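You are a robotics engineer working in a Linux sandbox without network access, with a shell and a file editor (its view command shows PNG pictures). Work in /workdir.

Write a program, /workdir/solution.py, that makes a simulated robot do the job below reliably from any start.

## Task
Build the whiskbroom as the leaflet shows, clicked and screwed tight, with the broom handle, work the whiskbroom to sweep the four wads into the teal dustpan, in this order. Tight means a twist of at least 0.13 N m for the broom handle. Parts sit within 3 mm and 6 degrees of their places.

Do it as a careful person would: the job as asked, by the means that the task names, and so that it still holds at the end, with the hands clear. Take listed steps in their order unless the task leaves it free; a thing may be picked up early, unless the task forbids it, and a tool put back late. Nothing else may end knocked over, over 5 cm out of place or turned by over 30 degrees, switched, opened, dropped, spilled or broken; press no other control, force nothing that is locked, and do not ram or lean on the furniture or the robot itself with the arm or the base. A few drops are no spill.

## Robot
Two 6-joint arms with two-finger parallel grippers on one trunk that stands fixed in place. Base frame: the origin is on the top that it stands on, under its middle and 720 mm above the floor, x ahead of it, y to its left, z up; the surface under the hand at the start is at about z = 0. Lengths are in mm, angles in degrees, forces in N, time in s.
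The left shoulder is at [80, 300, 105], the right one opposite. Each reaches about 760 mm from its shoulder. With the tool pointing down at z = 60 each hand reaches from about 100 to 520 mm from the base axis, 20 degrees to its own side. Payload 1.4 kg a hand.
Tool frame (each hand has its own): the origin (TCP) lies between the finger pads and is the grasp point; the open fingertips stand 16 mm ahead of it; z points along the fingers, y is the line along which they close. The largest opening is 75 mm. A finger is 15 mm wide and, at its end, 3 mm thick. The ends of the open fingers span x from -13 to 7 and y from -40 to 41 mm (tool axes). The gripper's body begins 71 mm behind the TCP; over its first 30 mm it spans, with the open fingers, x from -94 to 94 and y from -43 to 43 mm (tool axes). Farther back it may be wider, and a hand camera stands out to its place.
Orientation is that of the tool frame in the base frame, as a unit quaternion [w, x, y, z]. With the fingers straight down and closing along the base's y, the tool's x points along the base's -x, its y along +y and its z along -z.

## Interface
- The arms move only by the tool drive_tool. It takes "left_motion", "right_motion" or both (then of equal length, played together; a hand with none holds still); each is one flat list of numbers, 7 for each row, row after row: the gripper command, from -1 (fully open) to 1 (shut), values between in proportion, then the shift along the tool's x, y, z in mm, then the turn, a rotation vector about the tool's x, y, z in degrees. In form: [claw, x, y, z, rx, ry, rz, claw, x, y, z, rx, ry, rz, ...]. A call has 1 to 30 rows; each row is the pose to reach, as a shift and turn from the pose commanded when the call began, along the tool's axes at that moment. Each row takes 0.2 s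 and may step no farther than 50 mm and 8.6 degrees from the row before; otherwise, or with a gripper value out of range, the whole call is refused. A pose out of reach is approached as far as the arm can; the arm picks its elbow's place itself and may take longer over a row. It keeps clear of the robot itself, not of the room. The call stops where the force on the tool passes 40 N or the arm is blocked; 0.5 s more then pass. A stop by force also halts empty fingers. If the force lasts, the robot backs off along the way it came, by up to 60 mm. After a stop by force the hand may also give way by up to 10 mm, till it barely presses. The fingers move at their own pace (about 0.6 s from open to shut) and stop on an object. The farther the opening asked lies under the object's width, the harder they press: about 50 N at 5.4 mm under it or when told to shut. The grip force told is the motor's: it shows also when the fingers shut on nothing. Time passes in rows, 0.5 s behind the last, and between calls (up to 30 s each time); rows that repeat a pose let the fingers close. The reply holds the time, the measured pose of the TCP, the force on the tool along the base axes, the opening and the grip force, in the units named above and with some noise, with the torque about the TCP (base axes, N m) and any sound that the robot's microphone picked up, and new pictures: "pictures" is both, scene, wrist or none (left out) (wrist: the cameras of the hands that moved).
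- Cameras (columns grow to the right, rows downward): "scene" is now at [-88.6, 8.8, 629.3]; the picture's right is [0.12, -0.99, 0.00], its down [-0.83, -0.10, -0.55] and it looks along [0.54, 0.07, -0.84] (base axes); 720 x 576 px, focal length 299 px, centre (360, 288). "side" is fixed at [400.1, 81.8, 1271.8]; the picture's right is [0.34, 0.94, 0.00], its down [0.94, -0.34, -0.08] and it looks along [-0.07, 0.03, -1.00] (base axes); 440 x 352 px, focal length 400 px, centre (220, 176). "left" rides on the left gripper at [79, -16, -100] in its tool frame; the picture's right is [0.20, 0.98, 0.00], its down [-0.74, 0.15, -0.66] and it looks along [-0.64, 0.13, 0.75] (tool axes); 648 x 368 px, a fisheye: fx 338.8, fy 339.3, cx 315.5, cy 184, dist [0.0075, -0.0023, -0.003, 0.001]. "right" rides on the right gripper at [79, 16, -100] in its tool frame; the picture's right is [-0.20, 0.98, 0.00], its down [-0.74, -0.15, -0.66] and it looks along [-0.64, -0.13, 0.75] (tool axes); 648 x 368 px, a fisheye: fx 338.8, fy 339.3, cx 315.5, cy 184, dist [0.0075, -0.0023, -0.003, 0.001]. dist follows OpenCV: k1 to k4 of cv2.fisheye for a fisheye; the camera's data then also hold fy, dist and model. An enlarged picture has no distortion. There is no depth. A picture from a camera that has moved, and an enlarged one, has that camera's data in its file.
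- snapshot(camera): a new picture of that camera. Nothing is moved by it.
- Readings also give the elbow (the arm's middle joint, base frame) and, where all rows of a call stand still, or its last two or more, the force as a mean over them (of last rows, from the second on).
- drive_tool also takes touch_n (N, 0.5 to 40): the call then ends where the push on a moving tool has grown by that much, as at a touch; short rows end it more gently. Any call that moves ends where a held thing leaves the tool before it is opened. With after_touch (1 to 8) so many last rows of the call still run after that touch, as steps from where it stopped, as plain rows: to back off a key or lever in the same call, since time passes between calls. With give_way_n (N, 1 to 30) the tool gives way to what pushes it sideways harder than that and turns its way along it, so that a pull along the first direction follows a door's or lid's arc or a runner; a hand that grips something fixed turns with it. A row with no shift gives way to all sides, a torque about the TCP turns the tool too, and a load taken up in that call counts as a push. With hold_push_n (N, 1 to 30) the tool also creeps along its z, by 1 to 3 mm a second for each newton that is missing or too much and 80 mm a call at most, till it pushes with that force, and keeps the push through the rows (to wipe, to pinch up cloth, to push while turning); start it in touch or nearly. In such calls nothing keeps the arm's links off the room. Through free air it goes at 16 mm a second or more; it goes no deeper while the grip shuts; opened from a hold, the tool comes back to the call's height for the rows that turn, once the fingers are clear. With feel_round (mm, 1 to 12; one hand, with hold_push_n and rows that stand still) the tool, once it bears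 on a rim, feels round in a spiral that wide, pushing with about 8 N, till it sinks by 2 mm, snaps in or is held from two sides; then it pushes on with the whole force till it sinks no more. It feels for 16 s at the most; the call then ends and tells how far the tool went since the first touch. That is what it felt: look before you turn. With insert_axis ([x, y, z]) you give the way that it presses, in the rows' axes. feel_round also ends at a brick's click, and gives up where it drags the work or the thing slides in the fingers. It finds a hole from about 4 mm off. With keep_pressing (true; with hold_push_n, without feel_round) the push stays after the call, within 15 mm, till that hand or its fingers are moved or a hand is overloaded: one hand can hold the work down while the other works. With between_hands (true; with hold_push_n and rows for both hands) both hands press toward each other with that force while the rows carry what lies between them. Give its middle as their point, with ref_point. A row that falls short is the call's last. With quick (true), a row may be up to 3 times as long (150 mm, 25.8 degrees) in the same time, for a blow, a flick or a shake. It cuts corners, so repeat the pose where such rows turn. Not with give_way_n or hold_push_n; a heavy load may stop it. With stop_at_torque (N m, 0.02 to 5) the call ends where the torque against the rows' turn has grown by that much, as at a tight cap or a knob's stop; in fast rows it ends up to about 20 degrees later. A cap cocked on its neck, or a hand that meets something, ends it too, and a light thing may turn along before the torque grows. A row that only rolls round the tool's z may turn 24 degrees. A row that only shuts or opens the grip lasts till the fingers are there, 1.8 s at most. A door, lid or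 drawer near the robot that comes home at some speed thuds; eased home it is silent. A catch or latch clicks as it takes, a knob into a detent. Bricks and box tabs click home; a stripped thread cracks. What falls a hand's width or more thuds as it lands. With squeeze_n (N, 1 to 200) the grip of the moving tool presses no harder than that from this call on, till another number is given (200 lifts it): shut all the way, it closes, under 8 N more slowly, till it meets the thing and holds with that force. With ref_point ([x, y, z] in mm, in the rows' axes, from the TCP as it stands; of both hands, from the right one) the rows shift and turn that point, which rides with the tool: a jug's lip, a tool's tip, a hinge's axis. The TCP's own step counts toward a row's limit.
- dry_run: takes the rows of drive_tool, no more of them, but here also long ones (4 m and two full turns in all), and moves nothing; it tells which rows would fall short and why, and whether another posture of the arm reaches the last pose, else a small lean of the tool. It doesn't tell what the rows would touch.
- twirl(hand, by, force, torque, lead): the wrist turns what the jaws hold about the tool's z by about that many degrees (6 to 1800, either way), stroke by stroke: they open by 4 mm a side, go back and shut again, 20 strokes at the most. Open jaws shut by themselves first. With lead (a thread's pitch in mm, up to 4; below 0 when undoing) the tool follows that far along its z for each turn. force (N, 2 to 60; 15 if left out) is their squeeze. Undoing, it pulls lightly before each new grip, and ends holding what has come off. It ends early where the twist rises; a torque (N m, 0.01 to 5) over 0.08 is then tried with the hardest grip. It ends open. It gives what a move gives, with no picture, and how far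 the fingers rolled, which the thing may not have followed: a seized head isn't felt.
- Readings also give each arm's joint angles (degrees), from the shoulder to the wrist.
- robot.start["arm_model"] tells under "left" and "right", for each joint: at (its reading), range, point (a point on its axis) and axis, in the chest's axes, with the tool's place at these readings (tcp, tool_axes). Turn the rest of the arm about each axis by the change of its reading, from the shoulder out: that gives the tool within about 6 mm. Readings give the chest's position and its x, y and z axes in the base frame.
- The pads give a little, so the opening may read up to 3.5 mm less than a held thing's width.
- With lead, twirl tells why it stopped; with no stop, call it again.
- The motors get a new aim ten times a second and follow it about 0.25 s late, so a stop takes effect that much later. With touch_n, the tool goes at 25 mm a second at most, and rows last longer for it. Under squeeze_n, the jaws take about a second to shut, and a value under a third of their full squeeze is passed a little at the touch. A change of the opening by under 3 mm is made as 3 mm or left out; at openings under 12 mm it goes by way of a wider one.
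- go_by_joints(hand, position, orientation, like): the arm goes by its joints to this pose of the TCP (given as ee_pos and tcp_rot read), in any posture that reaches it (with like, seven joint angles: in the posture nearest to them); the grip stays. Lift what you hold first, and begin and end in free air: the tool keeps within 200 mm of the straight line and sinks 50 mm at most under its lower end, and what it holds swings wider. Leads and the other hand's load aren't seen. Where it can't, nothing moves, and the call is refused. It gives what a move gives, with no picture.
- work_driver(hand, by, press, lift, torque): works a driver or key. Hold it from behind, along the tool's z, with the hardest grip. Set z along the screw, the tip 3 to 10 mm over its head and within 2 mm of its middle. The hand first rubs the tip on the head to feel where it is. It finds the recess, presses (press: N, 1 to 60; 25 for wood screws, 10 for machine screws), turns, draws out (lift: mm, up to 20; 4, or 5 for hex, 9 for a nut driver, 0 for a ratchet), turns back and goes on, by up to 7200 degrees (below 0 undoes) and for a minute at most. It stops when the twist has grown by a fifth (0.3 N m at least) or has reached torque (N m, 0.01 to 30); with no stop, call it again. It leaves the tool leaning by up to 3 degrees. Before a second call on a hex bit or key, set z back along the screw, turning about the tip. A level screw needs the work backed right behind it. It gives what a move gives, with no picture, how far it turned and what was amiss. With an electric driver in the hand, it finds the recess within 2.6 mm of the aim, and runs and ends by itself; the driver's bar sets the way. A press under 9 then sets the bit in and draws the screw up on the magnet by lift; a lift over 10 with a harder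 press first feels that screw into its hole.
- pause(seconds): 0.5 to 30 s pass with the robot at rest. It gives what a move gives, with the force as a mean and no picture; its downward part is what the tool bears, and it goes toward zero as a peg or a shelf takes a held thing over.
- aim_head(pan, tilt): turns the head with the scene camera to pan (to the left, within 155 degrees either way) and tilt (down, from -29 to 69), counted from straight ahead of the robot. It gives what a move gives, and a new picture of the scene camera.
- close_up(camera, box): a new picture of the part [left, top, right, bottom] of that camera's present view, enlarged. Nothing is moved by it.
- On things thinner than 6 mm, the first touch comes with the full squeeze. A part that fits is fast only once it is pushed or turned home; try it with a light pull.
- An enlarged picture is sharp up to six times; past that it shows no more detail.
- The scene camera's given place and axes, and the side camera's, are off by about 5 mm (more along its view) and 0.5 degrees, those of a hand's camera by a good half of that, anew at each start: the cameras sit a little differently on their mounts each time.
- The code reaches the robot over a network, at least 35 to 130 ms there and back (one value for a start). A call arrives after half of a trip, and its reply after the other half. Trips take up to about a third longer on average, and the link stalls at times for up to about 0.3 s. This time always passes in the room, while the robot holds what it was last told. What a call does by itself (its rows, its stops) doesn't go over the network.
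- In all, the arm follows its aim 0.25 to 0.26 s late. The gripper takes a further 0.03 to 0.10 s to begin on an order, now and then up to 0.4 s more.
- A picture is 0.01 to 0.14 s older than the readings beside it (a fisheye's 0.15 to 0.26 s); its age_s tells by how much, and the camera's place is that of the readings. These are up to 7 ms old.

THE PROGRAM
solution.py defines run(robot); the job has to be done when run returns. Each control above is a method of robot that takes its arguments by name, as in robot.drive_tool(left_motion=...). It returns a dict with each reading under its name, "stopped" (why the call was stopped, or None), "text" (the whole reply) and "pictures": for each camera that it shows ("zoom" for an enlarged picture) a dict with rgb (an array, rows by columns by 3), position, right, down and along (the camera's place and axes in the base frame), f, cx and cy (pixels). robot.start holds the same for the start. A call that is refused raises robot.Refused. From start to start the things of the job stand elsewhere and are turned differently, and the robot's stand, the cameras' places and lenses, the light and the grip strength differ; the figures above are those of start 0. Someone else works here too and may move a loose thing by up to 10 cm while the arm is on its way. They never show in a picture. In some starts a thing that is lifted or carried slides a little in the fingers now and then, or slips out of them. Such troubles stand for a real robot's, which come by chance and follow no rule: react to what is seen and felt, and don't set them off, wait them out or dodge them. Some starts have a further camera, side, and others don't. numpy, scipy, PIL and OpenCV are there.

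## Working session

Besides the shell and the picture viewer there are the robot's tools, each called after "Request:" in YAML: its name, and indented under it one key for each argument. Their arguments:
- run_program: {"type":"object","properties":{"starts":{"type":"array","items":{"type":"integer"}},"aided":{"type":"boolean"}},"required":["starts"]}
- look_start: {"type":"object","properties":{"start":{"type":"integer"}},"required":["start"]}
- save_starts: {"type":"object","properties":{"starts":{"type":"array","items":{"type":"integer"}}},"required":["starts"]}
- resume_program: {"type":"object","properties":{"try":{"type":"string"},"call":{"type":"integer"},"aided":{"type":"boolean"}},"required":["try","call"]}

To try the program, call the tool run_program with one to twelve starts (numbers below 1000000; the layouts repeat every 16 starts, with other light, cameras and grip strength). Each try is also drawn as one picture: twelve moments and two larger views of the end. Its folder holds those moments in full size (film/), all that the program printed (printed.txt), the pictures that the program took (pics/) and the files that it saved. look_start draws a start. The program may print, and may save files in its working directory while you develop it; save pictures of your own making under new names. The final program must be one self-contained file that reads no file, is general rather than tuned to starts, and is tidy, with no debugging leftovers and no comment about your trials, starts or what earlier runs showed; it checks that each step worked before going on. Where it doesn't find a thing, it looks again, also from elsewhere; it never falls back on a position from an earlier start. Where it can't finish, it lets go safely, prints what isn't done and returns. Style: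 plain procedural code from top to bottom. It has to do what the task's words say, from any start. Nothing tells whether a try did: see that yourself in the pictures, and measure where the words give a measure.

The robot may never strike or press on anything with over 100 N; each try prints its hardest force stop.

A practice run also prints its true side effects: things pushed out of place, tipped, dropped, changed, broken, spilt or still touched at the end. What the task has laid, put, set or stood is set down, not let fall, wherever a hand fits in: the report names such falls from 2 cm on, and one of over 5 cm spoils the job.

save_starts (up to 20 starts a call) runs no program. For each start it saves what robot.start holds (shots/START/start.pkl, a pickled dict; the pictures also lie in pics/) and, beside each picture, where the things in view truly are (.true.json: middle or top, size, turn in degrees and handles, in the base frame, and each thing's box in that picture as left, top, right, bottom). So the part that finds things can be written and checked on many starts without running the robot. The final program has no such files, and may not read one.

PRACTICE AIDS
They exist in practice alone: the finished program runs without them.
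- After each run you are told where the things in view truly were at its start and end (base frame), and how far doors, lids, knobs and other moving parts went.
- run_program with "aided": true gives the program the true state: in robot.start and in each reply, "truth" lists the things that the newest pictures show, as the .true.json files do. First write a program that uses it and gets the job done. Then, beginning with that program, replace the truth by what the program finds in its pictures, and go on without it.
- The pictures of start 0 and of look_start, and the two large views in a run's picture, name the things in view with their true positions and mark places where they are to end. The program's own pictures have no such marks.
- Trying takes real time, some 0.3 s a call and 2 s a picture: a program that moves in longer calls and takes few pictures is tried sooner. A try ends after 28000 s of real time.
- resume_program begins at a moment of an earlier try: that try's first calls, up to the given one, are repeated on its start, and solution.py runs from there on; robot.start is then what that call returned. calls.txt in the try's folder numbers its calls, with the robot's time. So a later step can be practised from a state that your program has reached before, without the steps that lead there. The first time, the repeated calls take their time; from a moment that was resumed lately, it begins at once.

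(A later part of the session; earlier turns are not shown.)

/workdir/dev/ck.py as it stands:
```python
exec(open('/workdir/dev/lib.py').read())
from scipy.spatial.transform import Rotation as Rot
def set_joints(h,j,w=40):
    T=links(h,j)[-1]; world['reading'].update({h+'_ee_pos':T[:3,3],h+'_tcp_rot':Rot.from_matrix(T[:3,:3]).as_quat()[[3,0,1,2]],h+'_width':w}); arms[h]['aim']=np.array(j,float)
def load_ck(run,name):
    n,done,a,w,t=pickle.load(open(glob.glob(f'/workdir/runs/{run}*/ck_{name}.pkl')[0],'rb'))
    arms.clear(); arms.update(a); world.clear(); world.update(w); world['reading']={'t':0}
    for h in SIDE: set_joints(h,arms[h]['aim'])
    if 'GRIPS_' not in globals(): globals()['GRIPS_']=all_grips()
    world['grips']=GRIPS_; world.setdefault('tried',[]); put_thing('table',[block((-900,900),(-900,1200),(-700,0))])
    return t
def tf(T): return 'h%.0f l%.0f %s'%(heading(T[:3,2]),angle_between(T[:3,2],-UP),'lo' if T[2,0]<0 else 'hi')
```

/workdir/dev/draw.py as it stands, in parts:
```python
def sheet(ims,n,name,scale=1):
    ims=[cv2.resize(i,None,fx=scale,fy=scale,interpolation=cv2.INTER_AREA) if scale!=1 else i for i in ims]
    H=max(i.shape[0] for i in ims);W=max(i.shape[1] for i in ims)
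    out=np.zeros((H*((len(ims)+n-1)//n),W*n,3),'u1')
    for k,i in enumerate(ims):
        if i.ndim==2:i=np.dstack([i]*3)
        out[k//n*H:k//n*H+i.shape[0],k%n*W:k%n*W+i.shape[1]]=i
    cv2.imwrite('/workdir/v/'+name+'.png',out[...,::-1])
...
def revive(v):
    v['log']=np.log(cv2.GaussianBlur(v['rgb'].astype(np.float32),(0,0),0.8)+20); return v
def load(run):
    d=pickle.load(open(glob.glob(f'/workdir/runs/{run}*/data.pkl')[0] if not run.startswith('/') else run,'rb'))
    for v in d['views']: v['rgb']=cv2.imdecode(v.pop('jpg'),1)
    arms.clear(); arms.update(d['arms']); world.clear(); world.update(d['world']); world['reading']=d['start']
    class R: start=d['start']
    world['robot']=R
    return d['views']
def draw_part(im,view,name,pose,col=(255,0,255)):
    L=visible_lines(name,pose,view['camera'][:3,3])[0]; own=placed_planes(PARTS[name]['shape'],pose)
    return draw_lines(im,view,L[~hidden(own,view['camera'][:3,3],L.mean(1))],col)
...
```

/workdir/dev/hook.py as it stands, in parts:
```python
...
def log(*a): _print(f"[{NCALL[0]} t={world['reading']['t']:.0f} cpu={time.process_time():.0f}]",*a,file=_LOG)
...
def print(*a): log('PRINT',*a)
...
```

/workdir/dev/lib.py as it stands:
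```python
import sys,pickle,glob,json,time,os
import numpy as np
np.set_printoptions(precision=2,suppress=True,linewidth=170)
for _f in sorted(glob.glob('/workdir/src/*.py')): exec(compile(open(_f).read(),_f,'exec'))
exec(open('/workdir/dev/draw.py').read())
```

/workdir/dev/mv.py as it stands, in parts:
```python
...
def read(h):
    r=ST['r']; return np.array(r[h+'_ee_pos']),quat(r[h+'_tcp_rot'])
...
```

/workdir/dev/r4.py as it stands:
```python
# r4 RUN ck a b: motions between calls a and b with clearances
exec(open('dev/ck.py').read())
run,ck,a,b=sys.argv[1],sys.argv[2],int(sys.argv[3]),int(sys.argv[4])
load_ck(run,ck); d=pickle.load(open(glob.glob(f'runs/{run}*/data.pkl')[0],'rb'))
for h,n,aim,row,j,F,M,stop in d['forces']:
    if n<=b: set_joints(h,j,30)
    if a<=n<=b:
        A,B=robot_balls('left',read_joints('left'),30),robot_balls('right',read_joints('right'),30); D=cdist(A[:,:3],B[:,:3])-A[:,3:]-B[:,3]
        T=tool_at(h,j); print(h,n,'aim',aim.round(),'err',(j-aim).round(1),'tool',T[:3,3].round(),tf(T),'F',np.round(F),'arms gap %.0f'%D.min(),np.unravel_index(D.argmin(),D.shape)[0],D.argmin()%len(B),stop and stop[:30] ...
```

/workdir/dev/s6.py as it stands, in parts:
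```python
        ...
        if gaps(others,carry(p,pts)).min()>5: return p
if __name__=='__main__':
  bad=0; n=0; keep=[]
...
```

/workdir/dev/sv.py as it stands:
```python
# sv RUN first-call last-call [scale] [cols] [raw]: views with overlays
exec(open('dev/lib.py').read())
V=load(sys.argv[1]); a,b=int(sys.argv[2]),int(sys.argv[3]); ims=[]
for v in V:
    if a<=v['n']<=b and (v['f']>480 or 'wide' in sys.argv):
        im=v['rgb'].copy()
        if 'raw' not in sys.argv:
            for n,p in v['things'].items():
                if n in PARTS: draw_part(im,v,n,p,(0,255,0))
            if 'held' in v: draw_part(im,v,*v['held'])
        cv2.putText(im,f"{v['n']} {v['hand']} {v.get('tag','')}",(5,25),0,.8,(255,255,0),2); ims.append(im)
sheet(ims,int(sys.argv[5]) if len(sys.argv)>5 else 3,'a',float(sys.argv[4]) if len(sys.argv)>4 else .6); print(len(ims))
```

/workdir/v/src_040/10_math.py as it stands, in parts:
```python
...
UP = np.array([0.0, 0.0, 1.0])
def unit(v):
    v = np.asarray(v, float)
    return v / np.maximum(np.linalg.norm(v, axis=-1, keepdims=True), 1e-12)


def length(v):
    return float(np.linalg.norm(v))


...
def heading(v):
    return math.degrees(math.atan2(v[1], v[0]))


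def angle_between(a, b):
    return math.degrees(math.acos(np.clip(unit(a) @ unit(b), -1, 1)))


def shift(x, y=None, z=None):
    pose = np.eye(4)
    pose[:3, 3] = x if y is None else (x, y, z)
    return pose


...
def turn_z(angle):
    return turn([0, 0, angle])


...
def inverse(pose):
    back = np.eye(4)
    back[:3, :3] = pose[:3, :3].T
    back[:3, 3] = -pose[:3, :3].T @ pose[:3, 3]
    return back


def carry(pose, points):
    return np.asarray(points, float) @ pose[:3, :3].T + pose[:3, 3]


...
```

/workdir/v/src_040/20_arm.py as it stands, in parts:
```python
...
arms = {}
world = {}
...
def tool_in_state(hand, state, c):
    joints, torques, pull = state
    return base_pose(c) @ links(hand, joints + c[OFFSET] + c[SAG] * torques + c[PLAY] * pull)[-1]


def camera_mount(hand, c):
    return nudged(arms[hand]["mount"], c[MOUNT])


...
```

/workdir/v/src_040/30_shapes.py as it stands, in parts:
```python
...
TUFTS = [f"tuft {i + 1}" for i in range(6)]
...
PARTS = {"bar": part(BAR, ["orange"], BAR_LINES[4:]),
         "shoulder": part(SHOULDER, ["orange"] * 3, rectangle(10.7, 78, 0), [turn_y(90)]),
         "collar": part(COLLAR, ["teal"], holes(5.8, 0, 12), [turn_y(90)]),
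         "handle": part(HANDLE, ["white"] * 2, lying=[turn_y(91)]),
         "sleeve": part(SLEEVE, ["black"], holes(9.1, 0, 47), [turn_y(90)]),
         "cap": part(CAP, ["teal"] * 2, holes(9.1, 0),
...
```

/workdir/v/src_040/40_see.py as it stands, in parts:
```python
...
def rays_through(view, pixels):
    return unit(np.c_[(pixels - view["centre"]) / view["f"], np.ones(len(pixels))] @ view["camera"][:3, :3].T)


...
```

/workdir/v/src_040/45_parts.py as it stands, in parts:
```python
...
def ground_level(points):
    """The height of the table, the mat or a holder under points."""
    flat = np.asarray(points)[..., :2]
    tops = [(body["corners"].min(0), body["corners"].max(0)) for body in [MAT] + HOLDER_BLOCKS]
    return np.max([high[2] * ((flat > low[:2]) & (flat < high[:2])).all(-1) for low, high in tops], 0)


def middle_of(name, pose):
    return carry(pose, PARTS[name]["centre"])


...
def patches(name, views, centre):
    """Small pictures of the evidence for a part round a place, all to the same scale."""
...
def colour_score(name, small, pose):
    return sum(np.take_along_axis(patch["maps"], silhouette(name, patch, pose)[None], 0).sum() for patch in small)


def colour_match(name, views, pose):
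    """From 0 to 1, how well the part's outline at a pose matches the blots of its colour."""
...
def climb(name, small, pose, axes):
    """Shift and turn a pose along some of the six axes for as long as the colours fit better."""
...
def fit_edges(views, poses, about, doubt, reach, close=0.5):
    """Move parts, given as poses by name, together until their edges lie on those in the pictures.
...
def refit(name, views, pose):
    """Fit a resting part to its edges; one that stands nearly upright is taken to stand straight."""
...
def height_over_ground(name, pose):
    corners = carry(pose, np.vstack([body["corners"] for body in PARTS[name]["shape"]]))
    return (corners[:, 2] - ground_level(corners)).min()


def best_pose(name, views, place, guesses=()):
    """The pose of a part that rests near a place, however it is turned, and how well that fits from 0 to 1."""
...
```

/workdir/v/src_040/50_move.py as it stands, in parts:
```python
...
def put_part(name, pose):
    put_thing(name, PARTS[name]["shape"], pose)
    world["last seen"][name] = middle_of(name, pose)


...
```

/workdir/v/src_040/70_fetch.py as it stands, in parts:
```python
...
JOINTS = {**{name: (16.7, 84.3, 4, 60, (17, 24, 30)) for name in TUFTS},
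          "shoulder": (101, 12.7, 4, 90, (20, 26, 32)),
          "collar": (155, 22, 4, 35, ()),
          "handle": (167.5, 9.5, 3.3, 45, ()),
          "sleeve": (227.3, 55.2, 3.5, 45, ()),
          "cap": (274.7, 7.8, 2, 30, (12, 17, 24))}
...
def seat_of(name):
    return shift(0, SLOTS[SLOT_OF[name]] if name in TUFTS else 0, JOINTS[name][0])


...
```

```bash
cd /workdir && cat dev/draw.py | head -50; cat > dev/t1.py <<'E'
exec(open('dev/ck.py').read())
V=load(sys.argv[1]); load_ck(sys.argv[1],sys.argv[2]); a,b=int(sys.argv[3]),int(sys.argv[4]); h=sys.argv[5]
c0=arms[h]['calibration'].copy(); print(len(arms[h]['fixes']),c0[:24].round(2))
for v in V:
    if a<=v['n']<=b and v['hand']==h:
        cam=tool_in_state(h,v['state'],c0)@camera_mount(h,c0); P=np.array([0,0,175.])
        print(v['n'],round(v['f']),v['state'][0].round(),'share %.2f'%v.get('share',-1),'corr at stud',(carry(v['camera']@inverse(cam),P)-P).round(1),'cal',(v['calibration'][:3]-c0[:3]).round(1))
E
python dev/t1.py 040_start197 tuft6 290 560 right
```

```text
def sheet(ims,n,name,scale=1):
    ims=[cv2.resize(i,None,fx=scale,fy=scale,interpolation=cv2.INTER_AREA) if scale!=1 else i for i in ims]
    H=max(i.shape[0] for i in ims);W=max(i.shape[1] for i in ims)
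    out=np.zeros((H*((len(ims)+n-1)//n),W*n,3),'u1')
    for k,i in enumerate(ims):
        if i.ndim==2:i=np.dstack([i]*3)
        out[k//n*H:k//n*H+i.shape[0],k%n*W:k%n*W+i.shape[1]]=i
    cv2.imwrite('/workdir/v/'+name+'.png',out[...,::-1])
def draw_lines(im,view,lines,col=(255,0,255)):
    for a,b in lines:
        z=carry(inverse(view['camera']),np.array([a,b]))[:,2]
        if z.min()<5: continue
        p=np.clip((project(view,np.array([a,b]))-0.5)*16,-1e6,1e6).astype(int)
        cv2.line(im,tuple(map(int,p[0])),tuple(map(int,p[1])),col,1,cv2.LINE_AA,4)
    return im
def ortho(view,origin,u,v,half,s=4,grid=10,gain=1.0):
    """picture resampled on the plane origin+a*u+b*v; a to the right, b up"""
    hu,hv=half if hasattr(half,'__len__') else (half,half)
    A,B=np.meshgrid(np.arange(-hu,hu,1/s),np.arange(hv,-hv,-1/s))
    P=np.asarray(origin,float)+A[...,None]*np.asarray(u,float)+B[...,None]*np.asarray(v,float)
    px=(project(view,P)-0.5).astype('f4')
    im=cv2.remap(view['rgb'],px[...,0],px[...,1],cv2.INTER_CUBIC)
    if gain!=1: im=(255*(im/255.)**(1/gain)).astype('u1')
    if grid:
        for a in np.arange(-(hu//grid)*grid,hu,grid):
            for b in np.arange(-(hv//grid)*grid,hv,grid):
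                cv2.circle(im,(int(round((a+hu)*s)),int(round((hv-b)*s))),2 if a==0 and b==0 else 1,(255,0,0) if a==0 or b==0 else (0,255,0),-1)
    return im
def revive(v):
    v['log']=np.log(cv2.GaussianBlur(v['rgb'].astype(np.float32),(0,0),0.8)+20); return v
def load(run):
    d=pickle.load(open(glob.glob(f'/workdir/runs/{run}*/data.pkl')[0] if not run.startswith('/') else run,'rb'))
    for v in d['views']: v['rgb']=cv2.imdecode(v.pop('jpg'),1)
    arms.clear(); arms.update(d['arms']); world.clear(); world.update(d['world']); world['reading']=d['start']
    class R: start=d['start']
    world['robot']=R
    return d['views']
def draw_part(im,view,name,pose,col=(255,0,255)):
    L=visible_lines(name,pose,view['camera'][:3,3])[0]; own=placed_planes(PARTS[name]['shape'],pose)
    return draw_lines(im,view,L[~hidden(own,view['camera'][:3,3],L.mean(1))],col)
def around(view,im,p,r,size=216):
    c=project(view,np.asarray(p,float)); h=r*view['f']/length(p-view['camera'][:3,3])
    s=size/2/h; return cv2.warpAffine(im,np.array([[s,0,size/2-s*c[0]],[0,s,size/2-s*c[1]]]),(size,size),flags=cv2.INTER_AREA)
11 [-436.32  -46.96    1.79    0.23   -0.83    0.58    0.      0.1    -0.03   -4.34    1.17    1.58   -2.45   -2.23    0.62    0.13    0.07    0.05   -0.      0.04    0.03
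    0.32    0.51    0.  ]
290 1876 [  3.  16.  85.  70.  33. -54.] share 0.70 corr at stud [-0.7  0.1  0.1] cal [-1.1  0.7 -0.1]
293 1876 [  3.  16.  85.  70.  33. -54.] share 0.75 corr at stud [-0.3  0.2  0.2] cal [-0.7  0.  -0.1]
307 567 [ 23.  24.  77.  79. 109.  30.] share -1.00 corr at stud [-0. -0.  0.] cal [0. 0. 0.]
308 301 [ 23.  24.  77.  79. 109.  30.] share 0.40 corr at stud [-0. -0.  0.] cal [0. 0. 0.]
311 621 [-10.   8.  95.  75.  63. -52.] share -1.00 corr at stud [ 0. -0.  0.] cal [0. 0. 0.]
312 301 [-10.   8.  95.  75.  63. -52.] share 0.54 corr at stud [ 0. -0.  0.] cal [0. 0. 0.]
316 492 [ -1. -21. 150.   8.  81.  19.] share -1.00 corr at stud [-0. -0.  0.] cal [0. 0. 0.]
331 571 [  59.   36.   62.   70.  133. -114.] share 0.78 corr at stud [1.2 0.  0. ] cal [0. 0. 0.]
337 561 [  59.   36.   62.   70.  132. -113.] share 0.59 corr at stud [ 2.2 -0.   0.1] cal [ 1.3 -0.   0. ]
348 403 [ 31.  28.  68.  54.  47. -48.] share -1.00 corr at stud [ 2.2 -0.   0.1] cal [ 2.2 -0.   0.1]
361 1087 [-17. -23. 144.  30.  79.  24.] share -1.00 corr at stud [ 2.2 -0.   0.1] cal [ 2.2 -0.   0.1]
362 301 [-17. -23. 144.  30.  79.  24.] share 0.00 corr at stud [ 2.2 -0.   0.1] cal [ 2.2 -0.   0.1]
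365 930 [-18.   4. 121.  49.  83. -15.] share -1.00 corr at stud [ 2.2 -0.   0.1] cal [ 2.2 -0.   0.1]
366 301 [-18.   4. 121.  49.  83. -15.] share 0.00 corr at stud [ 2.2 -0.   0.1] cal [ 2.2 -0.   0.1]
370 1466 [ 10. -36. 153.  32. 113.  28.] share -1.00 corr at stud [ 2.2 -0.   0.1] cal [ 2.2 -0.   0.1]
382 1132 [43. 25. 63. 53. 90.  1.] share 0.34 corr at stud [ 3.2 -1.1  0.3] cal [ 2.2 -0.   0.1]
389 1159 [43. 22. 72. 46. 90.  1.] share 0.42 corr at stud [ 4.  -2.5  0.4] cal [ 3.2 -1.1  0.3]
395 1189 [43. 21. 75. 43. 91.  2.] share 0.37 corr at stud [ 5.6 -4.4  0.6] cal [ 4.  -2.5  0.4]
401 1182 [43. 19. 77. 40. 91.  1.] share 0.32 corr at stud [ 6.1 -4.7  0.8] cal [ 5.6 -4.4  0.6]
407 1176 [43. 19. 77. 40. 92.  2.] share 0.31 corr at stud [ 6.6 -5.   0.8] cal [ 6.1 -4.7  0.8]
413 1175 [44. 19. 77. 41. 91.  2.] share 0.38 corr at stud [ 6.5 -5.4  0.6] cal [ 6.6 -5.   0.8]
421 1192 [44. 20. 76. 42. 91.  2.] share 0.34 corr at stud [ 6.4 -4.8  1.1] cal [ 6.5 -5.4  0.6]
429 1167 [43. 19. 78. 39. 91.  2.] share 0.35 corr at stud [ 6.7 -5.   1. ] cal [ 6.4 -4.8  1.1]
441 1205 [44. 19. 76. 42. 92.  2.] share 0.36 corr at stud [ 7.  -6.1  0.2] cal [ 6.7 -5.   1. ]
448 1158 [44. 23. 70. 46. 92.  2.] share 0.45 corr at stud [ 6.6 -4.7  0.8] cal [ 7.  -6.1  0.2]
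454 1180 [43. 24. 67. 50. 91.  2.] share 0.43 corr at stud [ 6.2 -4.6  1. ] cal [ 6.7 -4.7  0.8]
460 1181 [43. 24. 67. 50. 91.  2.] share 0.35 corr at stud [ 6.1 -4.8  0.5] cal [ 6.2 -4.6  1. ]
468 1182 [44. 25. 67. 50. 91.  2.] share 0.44 corr at stud [ 6.  -4.9  0.6] cal [ 6.1 -4.7  0.5]
476 1197 [43. 24. 68. 50. 91.  2.] share 0.38 corr at stud [ 6.1 -5.5  0.5] cal [ 6.  -4.8  0.5]
484 1197 [43. 24. 68. 49. 91.  2.] share 0.51 corr at stud [ 5.4 -5.   0.5] cal [ 6.1 -5.4  0.5]
488 1175 [43. 24. 68. 49. 91.  1.] share 0.43 corr at stud [ 5.4 -4.8  0.4] cal [ 5.4 -5.   0.5]
499 1635 [ 54.   5. 128.  11.  98.  10.] share -1.00 corr at stud [ 5.4 -4.7  0.4] cal [ 5.4 -4.7  0.4]
507 1178 [ 57.  21.  94.  46. 104.  20.] share -1.00 corr at stud [ 5.4 -4.7  0.4] cal [ 5.4 -4.7  0.4]
508 301 [ 57.  21.  94.  46. 104.  20.] share 0.20 corr at stud [ 5.4 -4.7  0.4] cal [ 5.4 -4.7  0.4]
511 1214 [ 58.   3. 123.  23.  84. -64.] share -1.00 corr at stud [ 5.4 -4.7  0.4] cal [ 5.4 -4.7  0.4]
512 301 [ 58.   3. 123.  23.  84. -64.] share 0.65 corr at stud [ 5.4 -4.7  0.4] cal [ 5.4 -4.7  0.4]
516 1514 [ 50.   0. 128.  15.  86.  -4.] share -1.00 corr at stud [ 5.4 -4.7  0.4] cal [ 5.4 -4.7  0.4]
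527 1164 [44. 25. 64. 52. 92.  1.] share 0.36 corr at stud [ 5.4 -4.7  0.4] cal [ 5.4 -4.7  0.4]
534 1214 [44. 21. 74. 44. 91.  2.] share 0.40 corr at stud [ 6.4 -5.9  0.9] cal [ 5.3 -4.7  0.4]
540 1199 [44. 19. 78. 40. 92.  2.] share 0.00 corr at stud [ 6.4 -5.9  0.9] cal [ 6.4 -5.9  0.9]
543 1210 [44. 19. 78. 40. 92.  2.] share 0.37 corr at stud [ 5.5 -4.6  0.1] cal [ 6.4 -5.9  0.9]
551 1215 [44. 19. 78. 41. 92.  2.] share 0.00 corr at stud [ 5.6 -4.6  0.1] cal [ 5.6 -4.6  0.1]
559 1222 [44. 19. 76. 42. 92.  2.] share 0.45 corr at stud [ 6.3 -4.7  0.6] cal [ 5.6 -4.6  0.1]
```

```bash
cd /workdir && cat > dev/t2.py <<'E'
# t2 'runs/0NN*': multi-start check of look_at_broom on saved views
exec(open('dev/ck.py').read())
def setup(v):
    for n in list(world['things']):
        if n in PARTS: del world['things'][n]
    for n,p in v['things'].items():
        if n in PARTS: put_part(n,p)
    arms[v['hand']]['calibration']=v['calibration'].copy()
    return {n:p for n,p in v['things'].items() if n=='bar' or n in JOINTS and np.allclose(p,seat_of(n))}
def axis_point(v):
    r=rays_through(v,v['size'][None]/2)[0]; e=v['camera'][:3,3]; t=-(e[0]*r[0])/(r[0]**2+1e-9) if 0 else None
    return e,r
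if __name__=='__main__':
  for run in sorted(glob.glob(sys.argv[1])):
    V=load(os.path.basename(run)); out={}
    for v in V:
        if 'held' in v and 'share' in v and v['f']>450:
            built=setup(v); name=v['held'][0]; revive(v); v.pop('tones',None)
            if name in TUFTS and 'tufts' not in sys.argv: continue
            h,entry,_,radius,_=JOINTS[name]; point=carry(seat_of(name),(0,0,entry+radius/3)); built.pop(name,None)
            D=np.array([1.5,1.5,1.5,.4,.4,.4]); res=[]
            for a,b in [(0,0)]+[(a,b) for a in(-8,-4,0,4,8) for b in (-4,0,4) if a or b]:
                side=unit(np.cross(point-v['camera'][:3,3],UP)); S=shift(a*side+b*UP)
                m,s=fit_edges([v],{n:S@p for n,p in built.items()},shift(point),D,3); d=carry(m@S,point)-point
                res.append((s,d))
            far=[r for r in res if length(np.cross(r[1]-res[0][1],unit(point-v['camera'][:3,3])))>1.5]
            o=max(far,key=lambda r:r[0]) if far else (0,np.zeros(3))
            out.setdefault(name[:4]+' '+v['hand'][0],[]).append((res[0][0],o[0],o[1]))
            del v['log']; v.pop('tones',None)
    print(run[5:],' | '.join('%s %.2f/%.2f%s'%(k,np.mean([x[0] for x in r]),np.mean([x[1] for x in r]),' !%d/%d'%(sum(x[1]>x[0] for x in r),len(r)) if any(x[1]>x[0] for x in r) else '') for k,r in out.items()),flush=True)
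E
time python dev/t2.py 'runs/040*'
```

```text
040_start192 shou r 0.97/0.97 !1/2 | shou l 0.72/0.54 | coll r 0.83/0.49 | coll l 0.52/0.44 | hand r 0.54/0.42 | hand l 0.52/0.30 | slee r 0.75/0.74 !1/3 | slee l 0.79/0.89 !2/3 | cap r 0.72/0.52 | cap l 0.76/0.50
040_start193 shou l 0.79/0.63 | coll r 0.73/0.44 | coll l 0.56/0.40 | hand r 0.66/0.42 | hand l 0.53/0.30 | slee r 0.79/0.74 !1/3 | slee l 0.86/0.80 | cap r 0.74/0.50 | cap l 0.80/0.55
040_start195 shou l 0.39/0.57 !1/2 | coll r 0.77/0.45 | coll l 0.52/0.37 | hand r 0.53/0.37 | hand l 0.52/0.33 | slee r 0.70/0.73 !1/2 | slee l 0.93/0.81 | cap r 0.70/0.64 | cap l 0.59/0.49
040_start197 shou r 0.80/0.88 !1/2 | shou l 0.69/0.44 | coll r 0.42/0.77 !72/72 | coll l 0.55/0.40 !9/72
040_start199 shou l 0.75/0.56 | coll r 0.73/0.45 | coll l 0.48/0.50 !2/2 | hand r 0.56/0.26 | hand l 0.55/0.31 | slee r 0.74/0.81 !6/6 | slee l 0.83/0.76 !1/6 | cap r 0.69/0.57 | cap l 0.75/0.47
040_start201 shou l 0.78/0.62 | coll r 0.80/0.48 | coll l 0.52/0.52 !1/4 | hand r 0.65/0.40 | hand l 0.62/0.34 | slee r 0.82/0.84 !1/2 | slee l 0.79/0.73 !1/2 | cap r 0.76/0.74 !6/13 | cap l 0.61/0.56 !6/13
040_start203 
040_start205 shou l 0.75/0.54 | coll r 0.86/0.40 | coll l 0.46/0.43 !1/2 | hand r 0.67/0.32 | hand l 0.51/0.37 | slee r 0.79/0.75 !1/3 | slee l 0.84/0.80 !2/3 | cap r 0.73/0.49 | cap l 0.68/0.49
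real	3m6.091s
user	3m3.083s
sys	0m1.502s
```

```bash
cd /workdir && cat > dev/t3.py <<'E'
import sys; A=sys.argv
exec(open('dev/t2.py').read().split("if __name__")[0])
for run in sorted(glob.glob(A[1])):
    V=load(os.path.basename(run)); out={}; cnt={}
    for v in V:
        if 'held' in v and 'share' in v and v['f']>450:
            name=v['held'][0]; key=name+v['hand']; cnt[key]=cnt.get(key,0)+1
            if cnt[key]>3: continue
            built=setup(v); revive(v); v.pop('tones',None)
            h,entry,_,radius,_=JOINTS[name]; point=carry(seat_of(name),(0,0,entry+radius/3)); built.pop(name,None)
            D=np.array([1.5,1.5,1.5,.4,.4,.4]); res=[]; side=unit(np.cross(point-v['camera'][:3,3],UP))
            for a in (0,-4,4,-8,8):
                S=shift(a*side); m,s=fit_edges([v],{n:S@p for n,p in built.items()},shift(point),D,3); res.append((s,carry(m@S,point)-point))
            o=max(res[1:],key=lambda r:r[0])
            if o[0]>res[0][0]+0.05 and length(o[1]-res[0][1])>1: print(run[5:],v['n'],key,'%.2f -> %.2f'%(res[0][0],o[0]),'side %.1f up %.1f'%((o[1]-res[0][1])@side,(o[1]-res[0][1])[2]),flush=True)
            del v['log']; v.pop('tones',None)
E
(timeout 560 python dev/t3.py 'runs/040*' > v/o1.txt & timeout 560 python dev/t3.py 'runs/038*' > v/o2.txt; wait); cat v/o1.txt v/o2.txt
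```

```text
040_start192 194 tuft 4left 0.63 -> 0.71 side -4.2 up -0.1
040_start193 187 tuft 4left 0.61 -> 0.67 side 2.9 up -0.4
040_start195 307 shoulderleft 0.00 -> 0.47 side 4.2 up 0.2
040_start197 68 tuft 1left 0.59 -> 0.67 side 8.3 up -0.7
040_start197 78 tuft 1left 0.61 -> 0.72 side -7.1 up 0.5
040_start197 382 collarright 0.39 -> 0.80 side 6.9 up 0.7
040_start197 389 collarright 0.43 -> 0.82 side 9.7 up 1.2
040_start197 395 collarright 0.34 -> 0.80 side 9.7 up 1.3
040_start199 74 tuft 1left 0.57 -> 0.63 side -3.8 up -0.1
040_start201 218 tuft 4left 0.60 -> 0.68 side -3.8 up -0.1
040_start203 67 tuft 1left 0.71 -> 0.81 side -3.8 up -0.4
040_start203 73 tuft 1left 0.62 -> 0.83 side 8.2 up -0.9
040_start203 110 tuft 2left 0.63 -> 0.69 side -4.4 up -0.3
040_start205 67 tuft 1left 0.66 -> 0.72 side 4.1 up -1.1
040_start205 76 tuft 1left 0.74 -> 0.81 side 8.0 up -0.5
040_start205 152 tuft 3left 0.58 -> 0.65 side -3.4 up -0.8
040_start205 155 tuft 3left 0.57 -> 0.65 side -4.0 up -0.9
040_start205 194 tuft 4left 0.62 -> 0.72 side 3.1 up -0.4
038_start178 70 tuft 1left 0.62 -> 0.70 side 3.1 up -0.5
038_start178 76 tuft 1left 0.64 -> 0.73 side 7.6 up -0.3
038_start178 79 tuft 1left 0.73 -> 0.78 side 8.3 up -0.3
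038_start180 75 tuft 1left 0.64 -> 0.75 side 8.2 up -0.9
038_start182 328 shoulderleft 0.00 -> 0.68 side 7.5 up -0.2
038_start184 187 tuft 4left 0.56 -> 0.62 side -7.4 up -0.0
038_start186 74 tuft 1left 0.67 -> 0.73 side 3.9 up -0.4
038_start186 443 handleright 0.60 -> 0.65 side 0.1 up -0.0
038_start188 68 tuft 1left 0.56 -> 0.68 side -3.8 up -0.3
038_start188 75 tuft 1left 0.64 -> 0.72 side -7.6 up -0.4
038_start188 378 shoulderleft 0.70 -> 0.80 side -2.1 up -0.9
038_start190 70 tuft 1left 0.61 -> 0.70 side 8.0 up -0.8
038_start190 77 tuft 1left 0.62 -> 0.68 side -8.1 up -0.2
038_start190 231 tuft 5left 0.55 -> 0.63 side 7.8 up -0.5
038_start191 70 tuft 1left 0.53 -> 0.67 side 3.9 up -0.9
```

```bash
cd /workdir && python dev/sv.py 040_start201 536 640 0.33 6; python dev/r4.py 040_start201 sleeve 548 578 | cut -c1-150
```

```text
18
right 550 aim [21. 38. 76. 56. 95. 24.] err [-0.1 -0.4  0.2  0.5 -0.6 -0.5] tool [  45. -178.   29.] h-3 l12 lo F [-0.  0.  2.] arms gap 417 17 17 Non
right 551 aim [21. 38. 77. 54. 95. 24.] err [ 0.1 -0.7  0.4  0.3  0.  -0.1] tool [  48. -176.   24.] h-3 l13 lo F [1. 1. 6.] arms gap 416 17 17 None
right 552 aim [21. 38. 77. 54. 95. 24.] err [-0.  -0.5  0.3  0.4 -0.  -0.2] tool [  48. -177.   23.] h-3 l12 lo F [-1. -1.  5.] arms gap 417 17 17 Non
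right 553 aim [21. 36. 68. 65. 95. 24.] err [ 0.   0.   0.8 -0.9 -0.   0.1] tool [  48. -177.   68.] h-2 l13 lo F [ 1.  0. -2.] arms gap 416 17 17 Non
right 554 aim [ 20.  22.  90. -29.  34.  13.] err [0.2 0.2 0.2 0.6 0.8 0.7] tool [ 88. -27. 289.] h76 l93 lo F [6. 2. 1.] arms gap 416 19 46 None
right 555 aim [ 23.  21.  97. -54.  15.  18.] err [-0.1 -0.3  0.2 -0.6 -0.1 -0.4] tool [  2. -11. 301.] h100 l96 lo F [-0.  0.  0.] arms gap 362 19 46
left 556 aim [  5. -10. 131. -69.  25.  76.] err [ 0.4 -0.3  0.2  1.4  1.  -1.4] tool [-69.  67. 348.] h-73 l106 lo F [ 2. -1.  2.] arms gap 68 46 48 
right 565 aim [ 23.  19.  95. -52.  15.  18.] err [-0.  -0.   0.7 -0.9 -0.  -0. ] tool [  1. -13. 312.] h100 l96 lo F [ 0. -1. -3.] arms gap 65 46 48 
left 566 aim [-35. -12.  87.  60.  90.   0.] err [-0.1 -0.2  0.6 -1.2 -0.6  0.5] tool [-89. 446. 283.] h35 l46 lo F [ 1. -1. -2.] arms gap 363 19 46 N
right 570 aim [ 22.  20.  96. -53.  15.  17.] err [ 0.  -0.1 -0.   0.1 -0.2  0.6] tool [  2. -15. 311.] h100 l96 lo F [-0.  1.  2.] arms gap 366 19 46
right 571 aim [ 47.   3. 107.  32.  87.  43.] err [ 0.1 -0.4  0.1 -0.6 -0.6 -0.5] tool [-116.  -12.  140.] h53 l39 lo F [-2. -3. -2.] arms gap 257 6 1
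right 572 aim [ 47.  14. 108.  40.  87.  42.] err [ 0.  -0.6  0.7 -0.9  0.6  0.7] tool [-132.  -42.   50.] h52 l20 lo F [-0.  0.  1.] arms gap 259 2 1
right 575 aim [ 49.  12. 113.  34.  91.  45.] err [-0.   0.1  0.3  0.7 -0.7 -0.7] tool [-142.  -45.   38.] h48 l20 lo F [ 3.  3. -0.] arms gap 255 2 1
right 576 aim [ 49.  13. 113.  33.  90.  44.] err [ 0.1 -0.5 -0.   0.9 -0.2 -0.1] tool [-140.  -46.   33.] h47 l20 lo F [-1. -2.  6.] arms gap 255 2 1
right 577 aim [ 49.  13. 113.  33.  90.  44.] err [ 0.  -0.4  0.1  0.4 -0.3 -0.1] tool [-139.  -45.   32.] h47 l21 lo F [-1. -0.  1.] arms gap 254 2 1
right 578 aim [ 48.   8. 109.  42.  90.  44.] err [-0.1 -0.   0.7 -0.9 -0.4 -0.2] tool [-144.  -50.   69.] h47 l21 lo F [ 0.  1. -3.] arms gap 263 2 1
```

View /workdir/v/a.png

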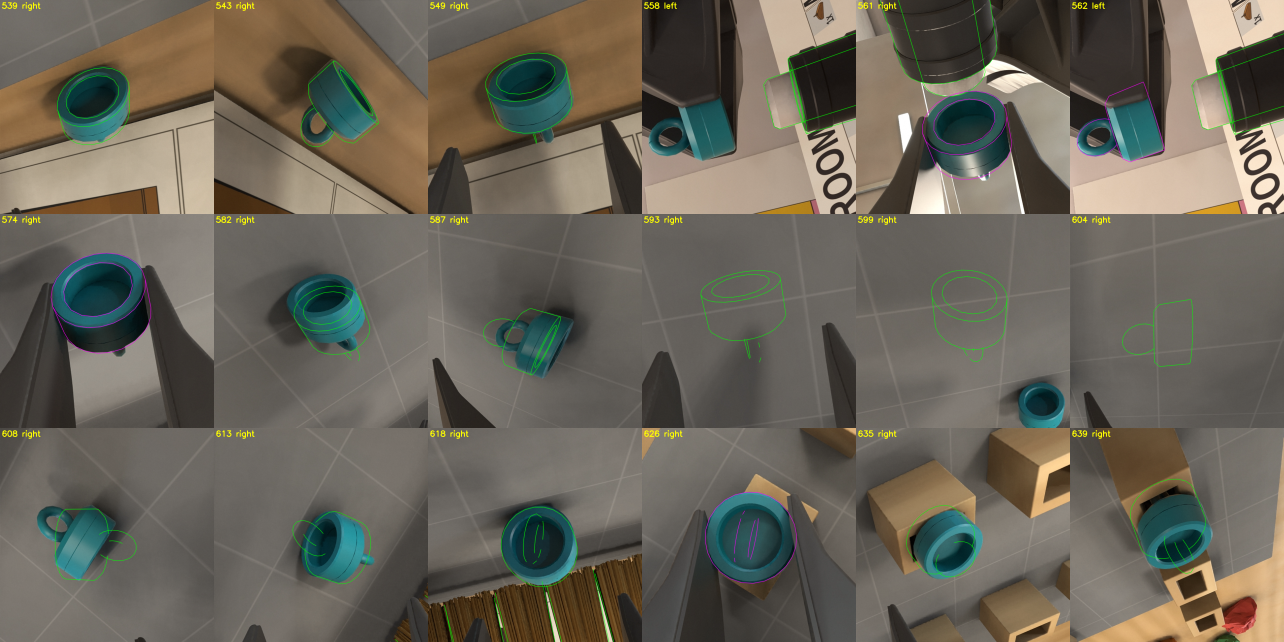

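```bash
cd /workdir && cat > dev/t4.py <<'E'
import sys; A=sys.argv
exec(open('dev/t2.py').read().split("if __name__")[0])
V=load(A[1]); name=A[2]; ns=eval(A[3]); views=[revive(v) for v in V if v['n'] in ns]
setup(views[-1]); guess=world['things'].pop(name)['pose']; middle=middle_of(name,guess)
def desc(p): return '%s tilt %.0f axis %.0f'%(middle_of(name,p).round(1),angle_between(p[:3,2],UP),heading(p[:3,2]))
print('guess',desc(guess))
for g in ([guess],[]):
    pose,fit=best_pose(name,views,middle,g); print(desc(pose),round(fit,2))
small=patches(name,views,middle); print(len(small)); res=[]
for rest in PARTS[name]['rests']:
    for yaw in range(0,360,30):
        s=shift(*middle[:2],ground_level(middle))@turn_z(yaw)@rest; p=climb(name,small,s,[0,1,5])[1]; p,sh=refit(name,views,p)
        res.append((sh,colour_score(name,small,p),colour_match(name,views,p),height_over_ground(name,p),desc(p),p))
res.sort(key=lambda r:-r[0])
for r in res[:8]: print('%.2f %.0f %.2f %.1f'%r[:4],r[4])
print('colour of result',colour_score(name,small,pose))
sheet([draw_part(draw_part(v['rgb'].copy(),v,name,pose,(0,255,0)),v,name,res[0][5]) for v in views],4,'a',.5)
E
python dev/t4.py 040_start201 cap "[599,604,608,613]"
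```

```text
guess [-75.5  -0.6  21.8] tilt 90 axis -174
[-76.4  -1.4  22.4] tilt 87 axis -172 0.56
[-76.1  -1.2  22.1] tilt 89 axis -173 0.55
3
0.55 1784 0.90 -0.4 [-62.3   0.4  21.5] tilt 89 axis 7
0.55 1784 0.90 -0.4 [-62.3   0.4  21.5] tilt 89 axis 7
0.52 1722 0.87 -0.4 [-62.2   0.1  21.7] tilt 89 axis 6
0.52 1722 0.87 -0.4 [-62.2   0.1  21.7] tilt 89 axis 6
0.52 1730 0.87 -0.5 [-62.1   0.2  21.6] tilt 89 axis 6
0.52 1730 0.87 -0.5 [-62.1   0.2  21.6] tilt 89 axis 6
0.50 1706 0.87 -0.8 [-62.3   0.3  21.1] tilt 90 axis 6
0.49 1724 0.87 -0.7 [-62.2   0.4  21.5] tilt 88 axis 7
colour of result 1477.9772922873499
```

```bash
cd /workdir && python dev/sv.py 040_start201 712 764 0.33 6; python dev/r4.py 040_start201 sleeve 728 765 | cut -c1-150 | awk 'NR%2==1'
```

```text
14
right 728 aim [37. 22. 94. 61. 68. 60.] err [ 0.1  0.   0.7 -0.8 -0.   0.1] tool [-135.  -48.   77.] h121 l22 hi F [-0.  0. -2.] arms gap 275 5 19 Non
right 730 aim [ 61.  15. 111. -65. 148. -31.] err [-0.  -0.3  0.3  0.6 -0.7  0.7] tool [ -3.  -1. 297.] h1 l105 lo F [-1. -3.  1.] arms gap 237 17 44 
right 739 aim [ 61.  19. 115. -81. 144. -39.] err [ 0.1 -0.4  0.2  1.2  0.5  1.2] tool [ -7.  -2. 287.] h1 l110 lo F [ 1. -0.  2.] arms gap 80 246 48 
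right 741 aim [ 61.  20. 115. -81. 144. -39.] err [ 0.2 -0.4  0.2 -1.1  0.2  0.1] tool [ -6.  -5. 286.] h1 l111 lo F [-1. -0.  3.] arms gap 81 246 48 
right 743 aim [ 61.  20. 115. -81. 144. -39.] err [ 0.3 -0.4  0.   0.1  0.5  0.4] tool [ -5.  -3. 282.] h1 l110 lo F [-0. -0.  3.] arms gap 82 246 48 
right 747 aim [ 61.  18. 115. -75. 146. -37.] err [ 0.3 -0.3 -0.3 -0.9  0.6  0.2] tool [ -5.  -4. 286.] h1 l109 lo F [ 0. -0.  4.] arms gap 79 246 48 
right 749 aim [ 61.  18. 115. -74. 146. -36.] err [ 0.1 -0.4 -0.2 -1.3  0.4  0.1] tool [ -5.  -5. 286.] h1 l108 lo F [ 0. -1.  5.] arms gap 80 246 48 
right 753 aim [ 61.  20. 115. -80. 145. -40.] err [ 0.1 -0.3 -0.2 -0.3  0.1  0.7] tool [ -5.  -2. 281.] h1 l110 lo F [-1. -2.  2.] arms gap 81 244 48 
right 755 aim [ 61.  20. 115. -81. 145. -40.] err [ 0.2 -0.4 -0.4 -1.3  0.2  0.3] tool [ -5.  -3. 286.] h0 l111 lo F [-1. -1.  5.] arms gap 80 246 48 
right 759 aim [ 62.  22. 113. -82. 147. -42.] err [ 0.2 -0.2 -0.1  0.2  0.8  0.5] tool [ -5.  -2. 282.] h-1 l110 lo F [-0.  0.  2.] arms gap 81 244 48
right 761 aim [ 62.  21. 113. -82. 147. -42.] err [ 0.1 -0.2 -0.1  0.3  0.8  0.5] tool [ -5.  -2. 285.] h-1 l110 lo F [-0.  0.  2.] arms gap 79 246 48
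right 765 aim [ 61.  21. 114. -86. 144. -42.] err [ 0.2  0.6 -0.1 -1.1  0.7  0.1] tool [ -6.  -1. 287.] h0 l113 lo F [-0.  1. -3.] arms gap 78 246 48 
```

View /workdir/v/a.png

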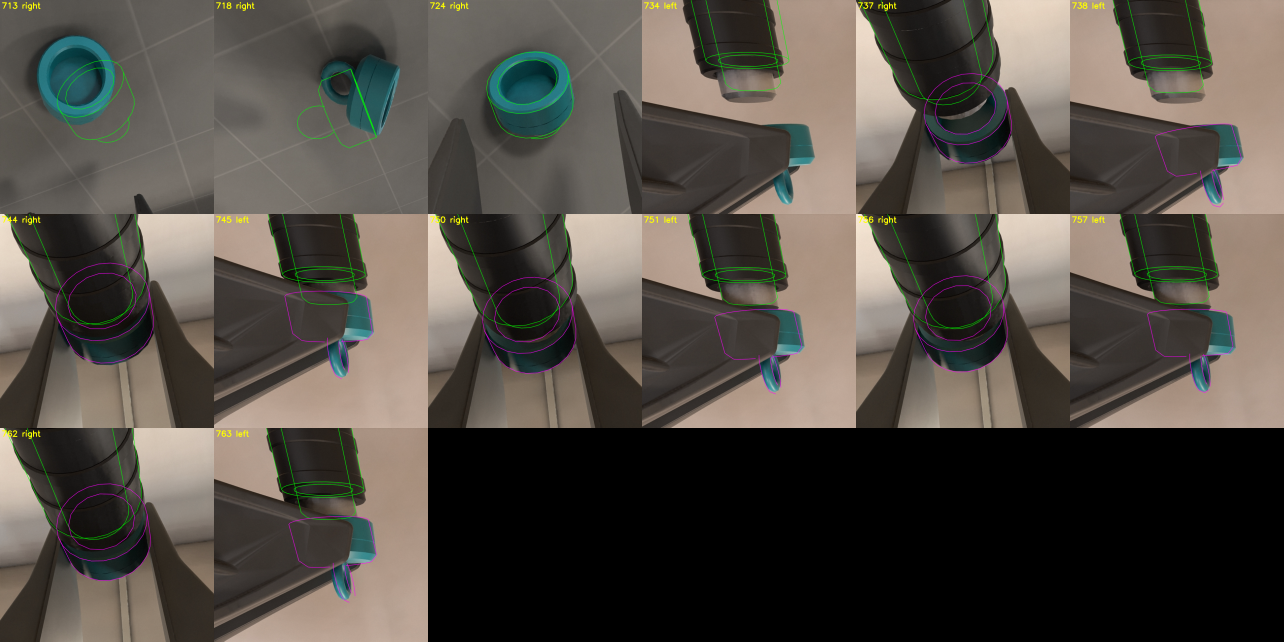

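```bash
cd /workdir && cat > dev/t5.py <<'E'
exec(open('dev/ck.py').read())
import re
for run in sorted(glob.glob('runs/03[678]*')+glob.glob('runs/040*')):
    try: L=open(run+'/log.txt').read().split('CHECKPOINT sleeve')[1].split('CHECKPOINT cap')[0]
    except Exception: continue
    d=pickle.load(open(run+'/data.pkl','rb')); arms.update(d['arms'])
    tilts=re.findall(r"best_pose cap .*'tilt', (\d+)",L); takes=len(re.findall('take \w+ cap',L))
    vs=[v for v in d['views'] if v.get('held',[''])[0]=='cap' and 'share' in v]
    own=vs[::2]; last=own[-1] if own else None
    if last is None: print(run[5:],'none'); continue
    T=tool_in_state(last['hand'],last['state'],last['calibration'])
    print(run[5:],'L%d'%(int(run.split('start')[1])%16),'tilts',' '.join(tilts),'takes',takes,'looks',len(own),last['hand'],tf(T),last['state'][0].round(),'pushes',len(re.findall('push ',L)),'troubles',L.count('PRINT'))
E
python dev/t5.py 2>/dev/null
```

```text
036_start131 L3 tilts 125 takes 1 looks 3 right h15 l92 lo [ 55.   3. 109. -24. 130.   1.] pushes 1 troubles 0
036_start139 L11 tilts 126 127 126 0 takes 4 looks 12 right h40 l52 lo [36. 18. 56. 54. 87. -4.] pushes 3 troubles 2
037_start160 L0 tilts 0 0 takes 2 looks 3 right h51 l50 lo [45. 15. 57. 54. 87. -3.] pushes 1 troubles 0
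037_start161 L1 tilts 0 takes 1 looks 2 right h60 l50 lo [ 41.  17.  55.  58.  75. -11.] pushes 1 troubles 0
037_start165 L5 tilts 0 0 takes 2 looks 4 right h40 l58 lo [42. 15. 65. 45. 92.  0.] pushes 1 troubles 0
037_start167 L7 tilts 29 takes 1 looks 4 right h33 l53 lo [45. 20. 53. 56. 99.  8.] pushes 1 troubles 0
037_start169 L9 tilts 89 88 89 takes 3 looks 4 right h98 l61 hi [ 24.  28.  61.  65.  33. 114.] pushes 1 troubles 2
037_start173 L13 tilts 0 0 0 takes 1 looks 4 right h25 l52 lo [ 39.  18.  53.  52. 100.  11.] pushes 1 troubles 2
038_start178 L2 tilts 0 takes 1 looks 4 right h30 l51 lo [ 53.  14.  60.  58. 108.  15.] pushes 1 troubles 0
038_start180 L4 tilts 0 0 takes 2 looks 3 right h27 l58 lo [41. 19. 59. 46. 97.  2.] pushes 1 troubles 0
038_start182 L6 tilts 0 takes 1 looks 2 right h41 l52 lo [45. 15. 59. 53. 94.  5.] pushes 1 troubles 0
038_start184 L8 tilts 0 0 takes 2 looks 2 right h39 l58 lo [40. 23. 54. 45. 91. -1.] pushes 1 troubles 0
038_start186 L10 tilts 0 0 takes 2 looks 4 right h40 l58 lo [48. 13. 66. 41. 97.  7.] pushes 1 troubles 0
038_start188 L12 tilts 0 0 0 0 0 takes 1 looks 4 right h60 l49 lo [46. 13. 59. 57. 81. -6.] pushes 1 troubles 3
038_start190 L14 tilts 0 0 takes 2 looks 4 right h30 l57 lo [40. 14. 65. 44. 95.  5.] pushes 1 troubles 0
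038_start191 L15 tilts 0 0 takes 2 looks 2 right h37 l54 lo [46. 15. 61. 49. 97.  9.] pushes 1 troubles 0
040_start192 L0 tilts 0 0 takes 2 looks 3 right h51 l54 lo [45. 11. 66. 46. 87. -2.] pushes 1 troubles 0
040_start193 L1 tilts 0 0 takes 2 looks 4 right h41 l51 lo [47. 13. 61. 53. 94.  7.] pushes 1 troubles 0
040_start195 L3 tilts 125 takes 1 looks 2 right h12 l103 lo [ 56.   7. 118. -53. 133. -11.] pushes 1 troubles 0
040_start199 L7 tilts 46 46 19 takes 1 looks 3 right h36 l62 lo [45.  8. 76. 35. 97.  4.] pushes 1 troubles 0
040_start201 L9 tilts 84 89 90 90 87 126 128 128 130 124 63 171 171 takes 5 looks 13 right h3 l104 lo [ 61.  13. 113. -59. 146. -29.] pushes 0 troubles 10
040_start205 L13 tilts 0 0 takes 2 looks 2 right h39 l52 lo [35. 16. 56. 50. 86.  1.] pushes 1 troubles 0
```

```bash
cd /workdir && cat > dev/t6.py <<'E'
import sys; A=sys.argv
exec(open('dev/t2.py').read().split("if __name__")[0])
V=load(A[1]); ims=[]
for v in V:
    if v['n'] in eval(A[2]):
            name=v['held'][0]; built=setup(v); revive(v)
            h,entry,_,radius,_=JOINTS[name]; point=carry(seat_of(name),(0,0,entry+radius/3)); built.pop(name,None)
            D=np.array([1.5,1.5,1.5,.4,.4,.4]); res=[]; side=unit(np.cross(point-v['camera'][:3,3],UP))
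            for a,b in [(a,0) for a in (0,-4,4,-8,8)]+[(0,-4),(0,4)]:
                S=shift(a*side+b*UP); m,s=fit_edges([v],{n:S@p for n,p in built.items()},shift(point),D,3); d=carry(m@S,point)-point; res.append((s,d@side,d[2],m@S))
            print(v['n'],' | '.join('%.2f %.1f %.1f'%r[:3] for r in res))
            im=v['rgb'].copy(); m=max(res,key=lambda r:r[0])[3]
            for n,p in built.items(): draw_part(im,v,n,p,(0,255,0)); draw_part(im,v,n,m@p,(255,0,0))
            ims.append(im)
sheet(ims,3,'a',float(A[3]) if len(A)>3 else .7)
E
python dev/t6.py 040_start201 "[738,751,750]"; cp v/a.png v/b.png; python dev/t6.py 038_start182 "[328]" 0.6; cp v/a.png v/c.png; python dev/t6.py 040_start195 "[307]" 0.6; python - <<'E'
import cv2,numpy as np
a,b,c=[cv2.imread(f'/workdir/v/{x}.png') for x in 'bca']
H=max(b.shape[0],c.shape[0]); out=np.zeros((a.shape[0]+H,a.shape[1],3),'u1'); out[:a.shape[0]]=a; w=b.shape[1]//3; out[a.shape[0]:a.shape[0]+b.shape[0],:w]=b[:,:w]; w2=c.shape[1]//3; out[a.shape[0]:a.shape[0]+c.shape[0],w:w+w2]=c[:,:w2]; cv2.imwrite('/workdir/v/a.png',out)
E
```

```text
738 0.48 0.0 -0.0 | 0.28 -3.7 0.1 | 0.27 2.5 -0.0 | 0.00 -8.0 0.0 | 0.00 8.0 0.0 | 0.31 0.1 -3.2 | 0.62 0.1 3.5
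750 0.73 -0.0 -1.5 | 0.72 -0.3 -1.1 | 0.61 0.6 0.7 | 0.00 -8.0 0.0 | 0.00 8.0 0.0 | 0.79 -0.1 -3.1 | 0.77 -0.2 3.6
751 0.49 0.1 0.1 | 0.31 -4.1 0.1 | 0.23 3.8 -0.0 | 0.23 -5.4 0.1 | 0.00 8.0 0.0 | 0.36 -0.1 -3.1 | 0.52 -0.2 3.6
328 0.00 0.0 0.0 | 0.00 -4.0 0.0 | 0.00 4.0 0.0 | 0.00 -8.0 0.0 | 0.68 7.5 -0.2 | 0.00 0.0 -4.0 | 0.00 0.0 4.0
307 0.00 0.0 0.0 | 0.00 -4.0 0.0 | 0.47 4.2 0.2 | 0.00 -8.0 0.0 | 0.00 8.0 0.0 | 0.00 0.0 -4.0 | 0.00 0.0 4.0
```

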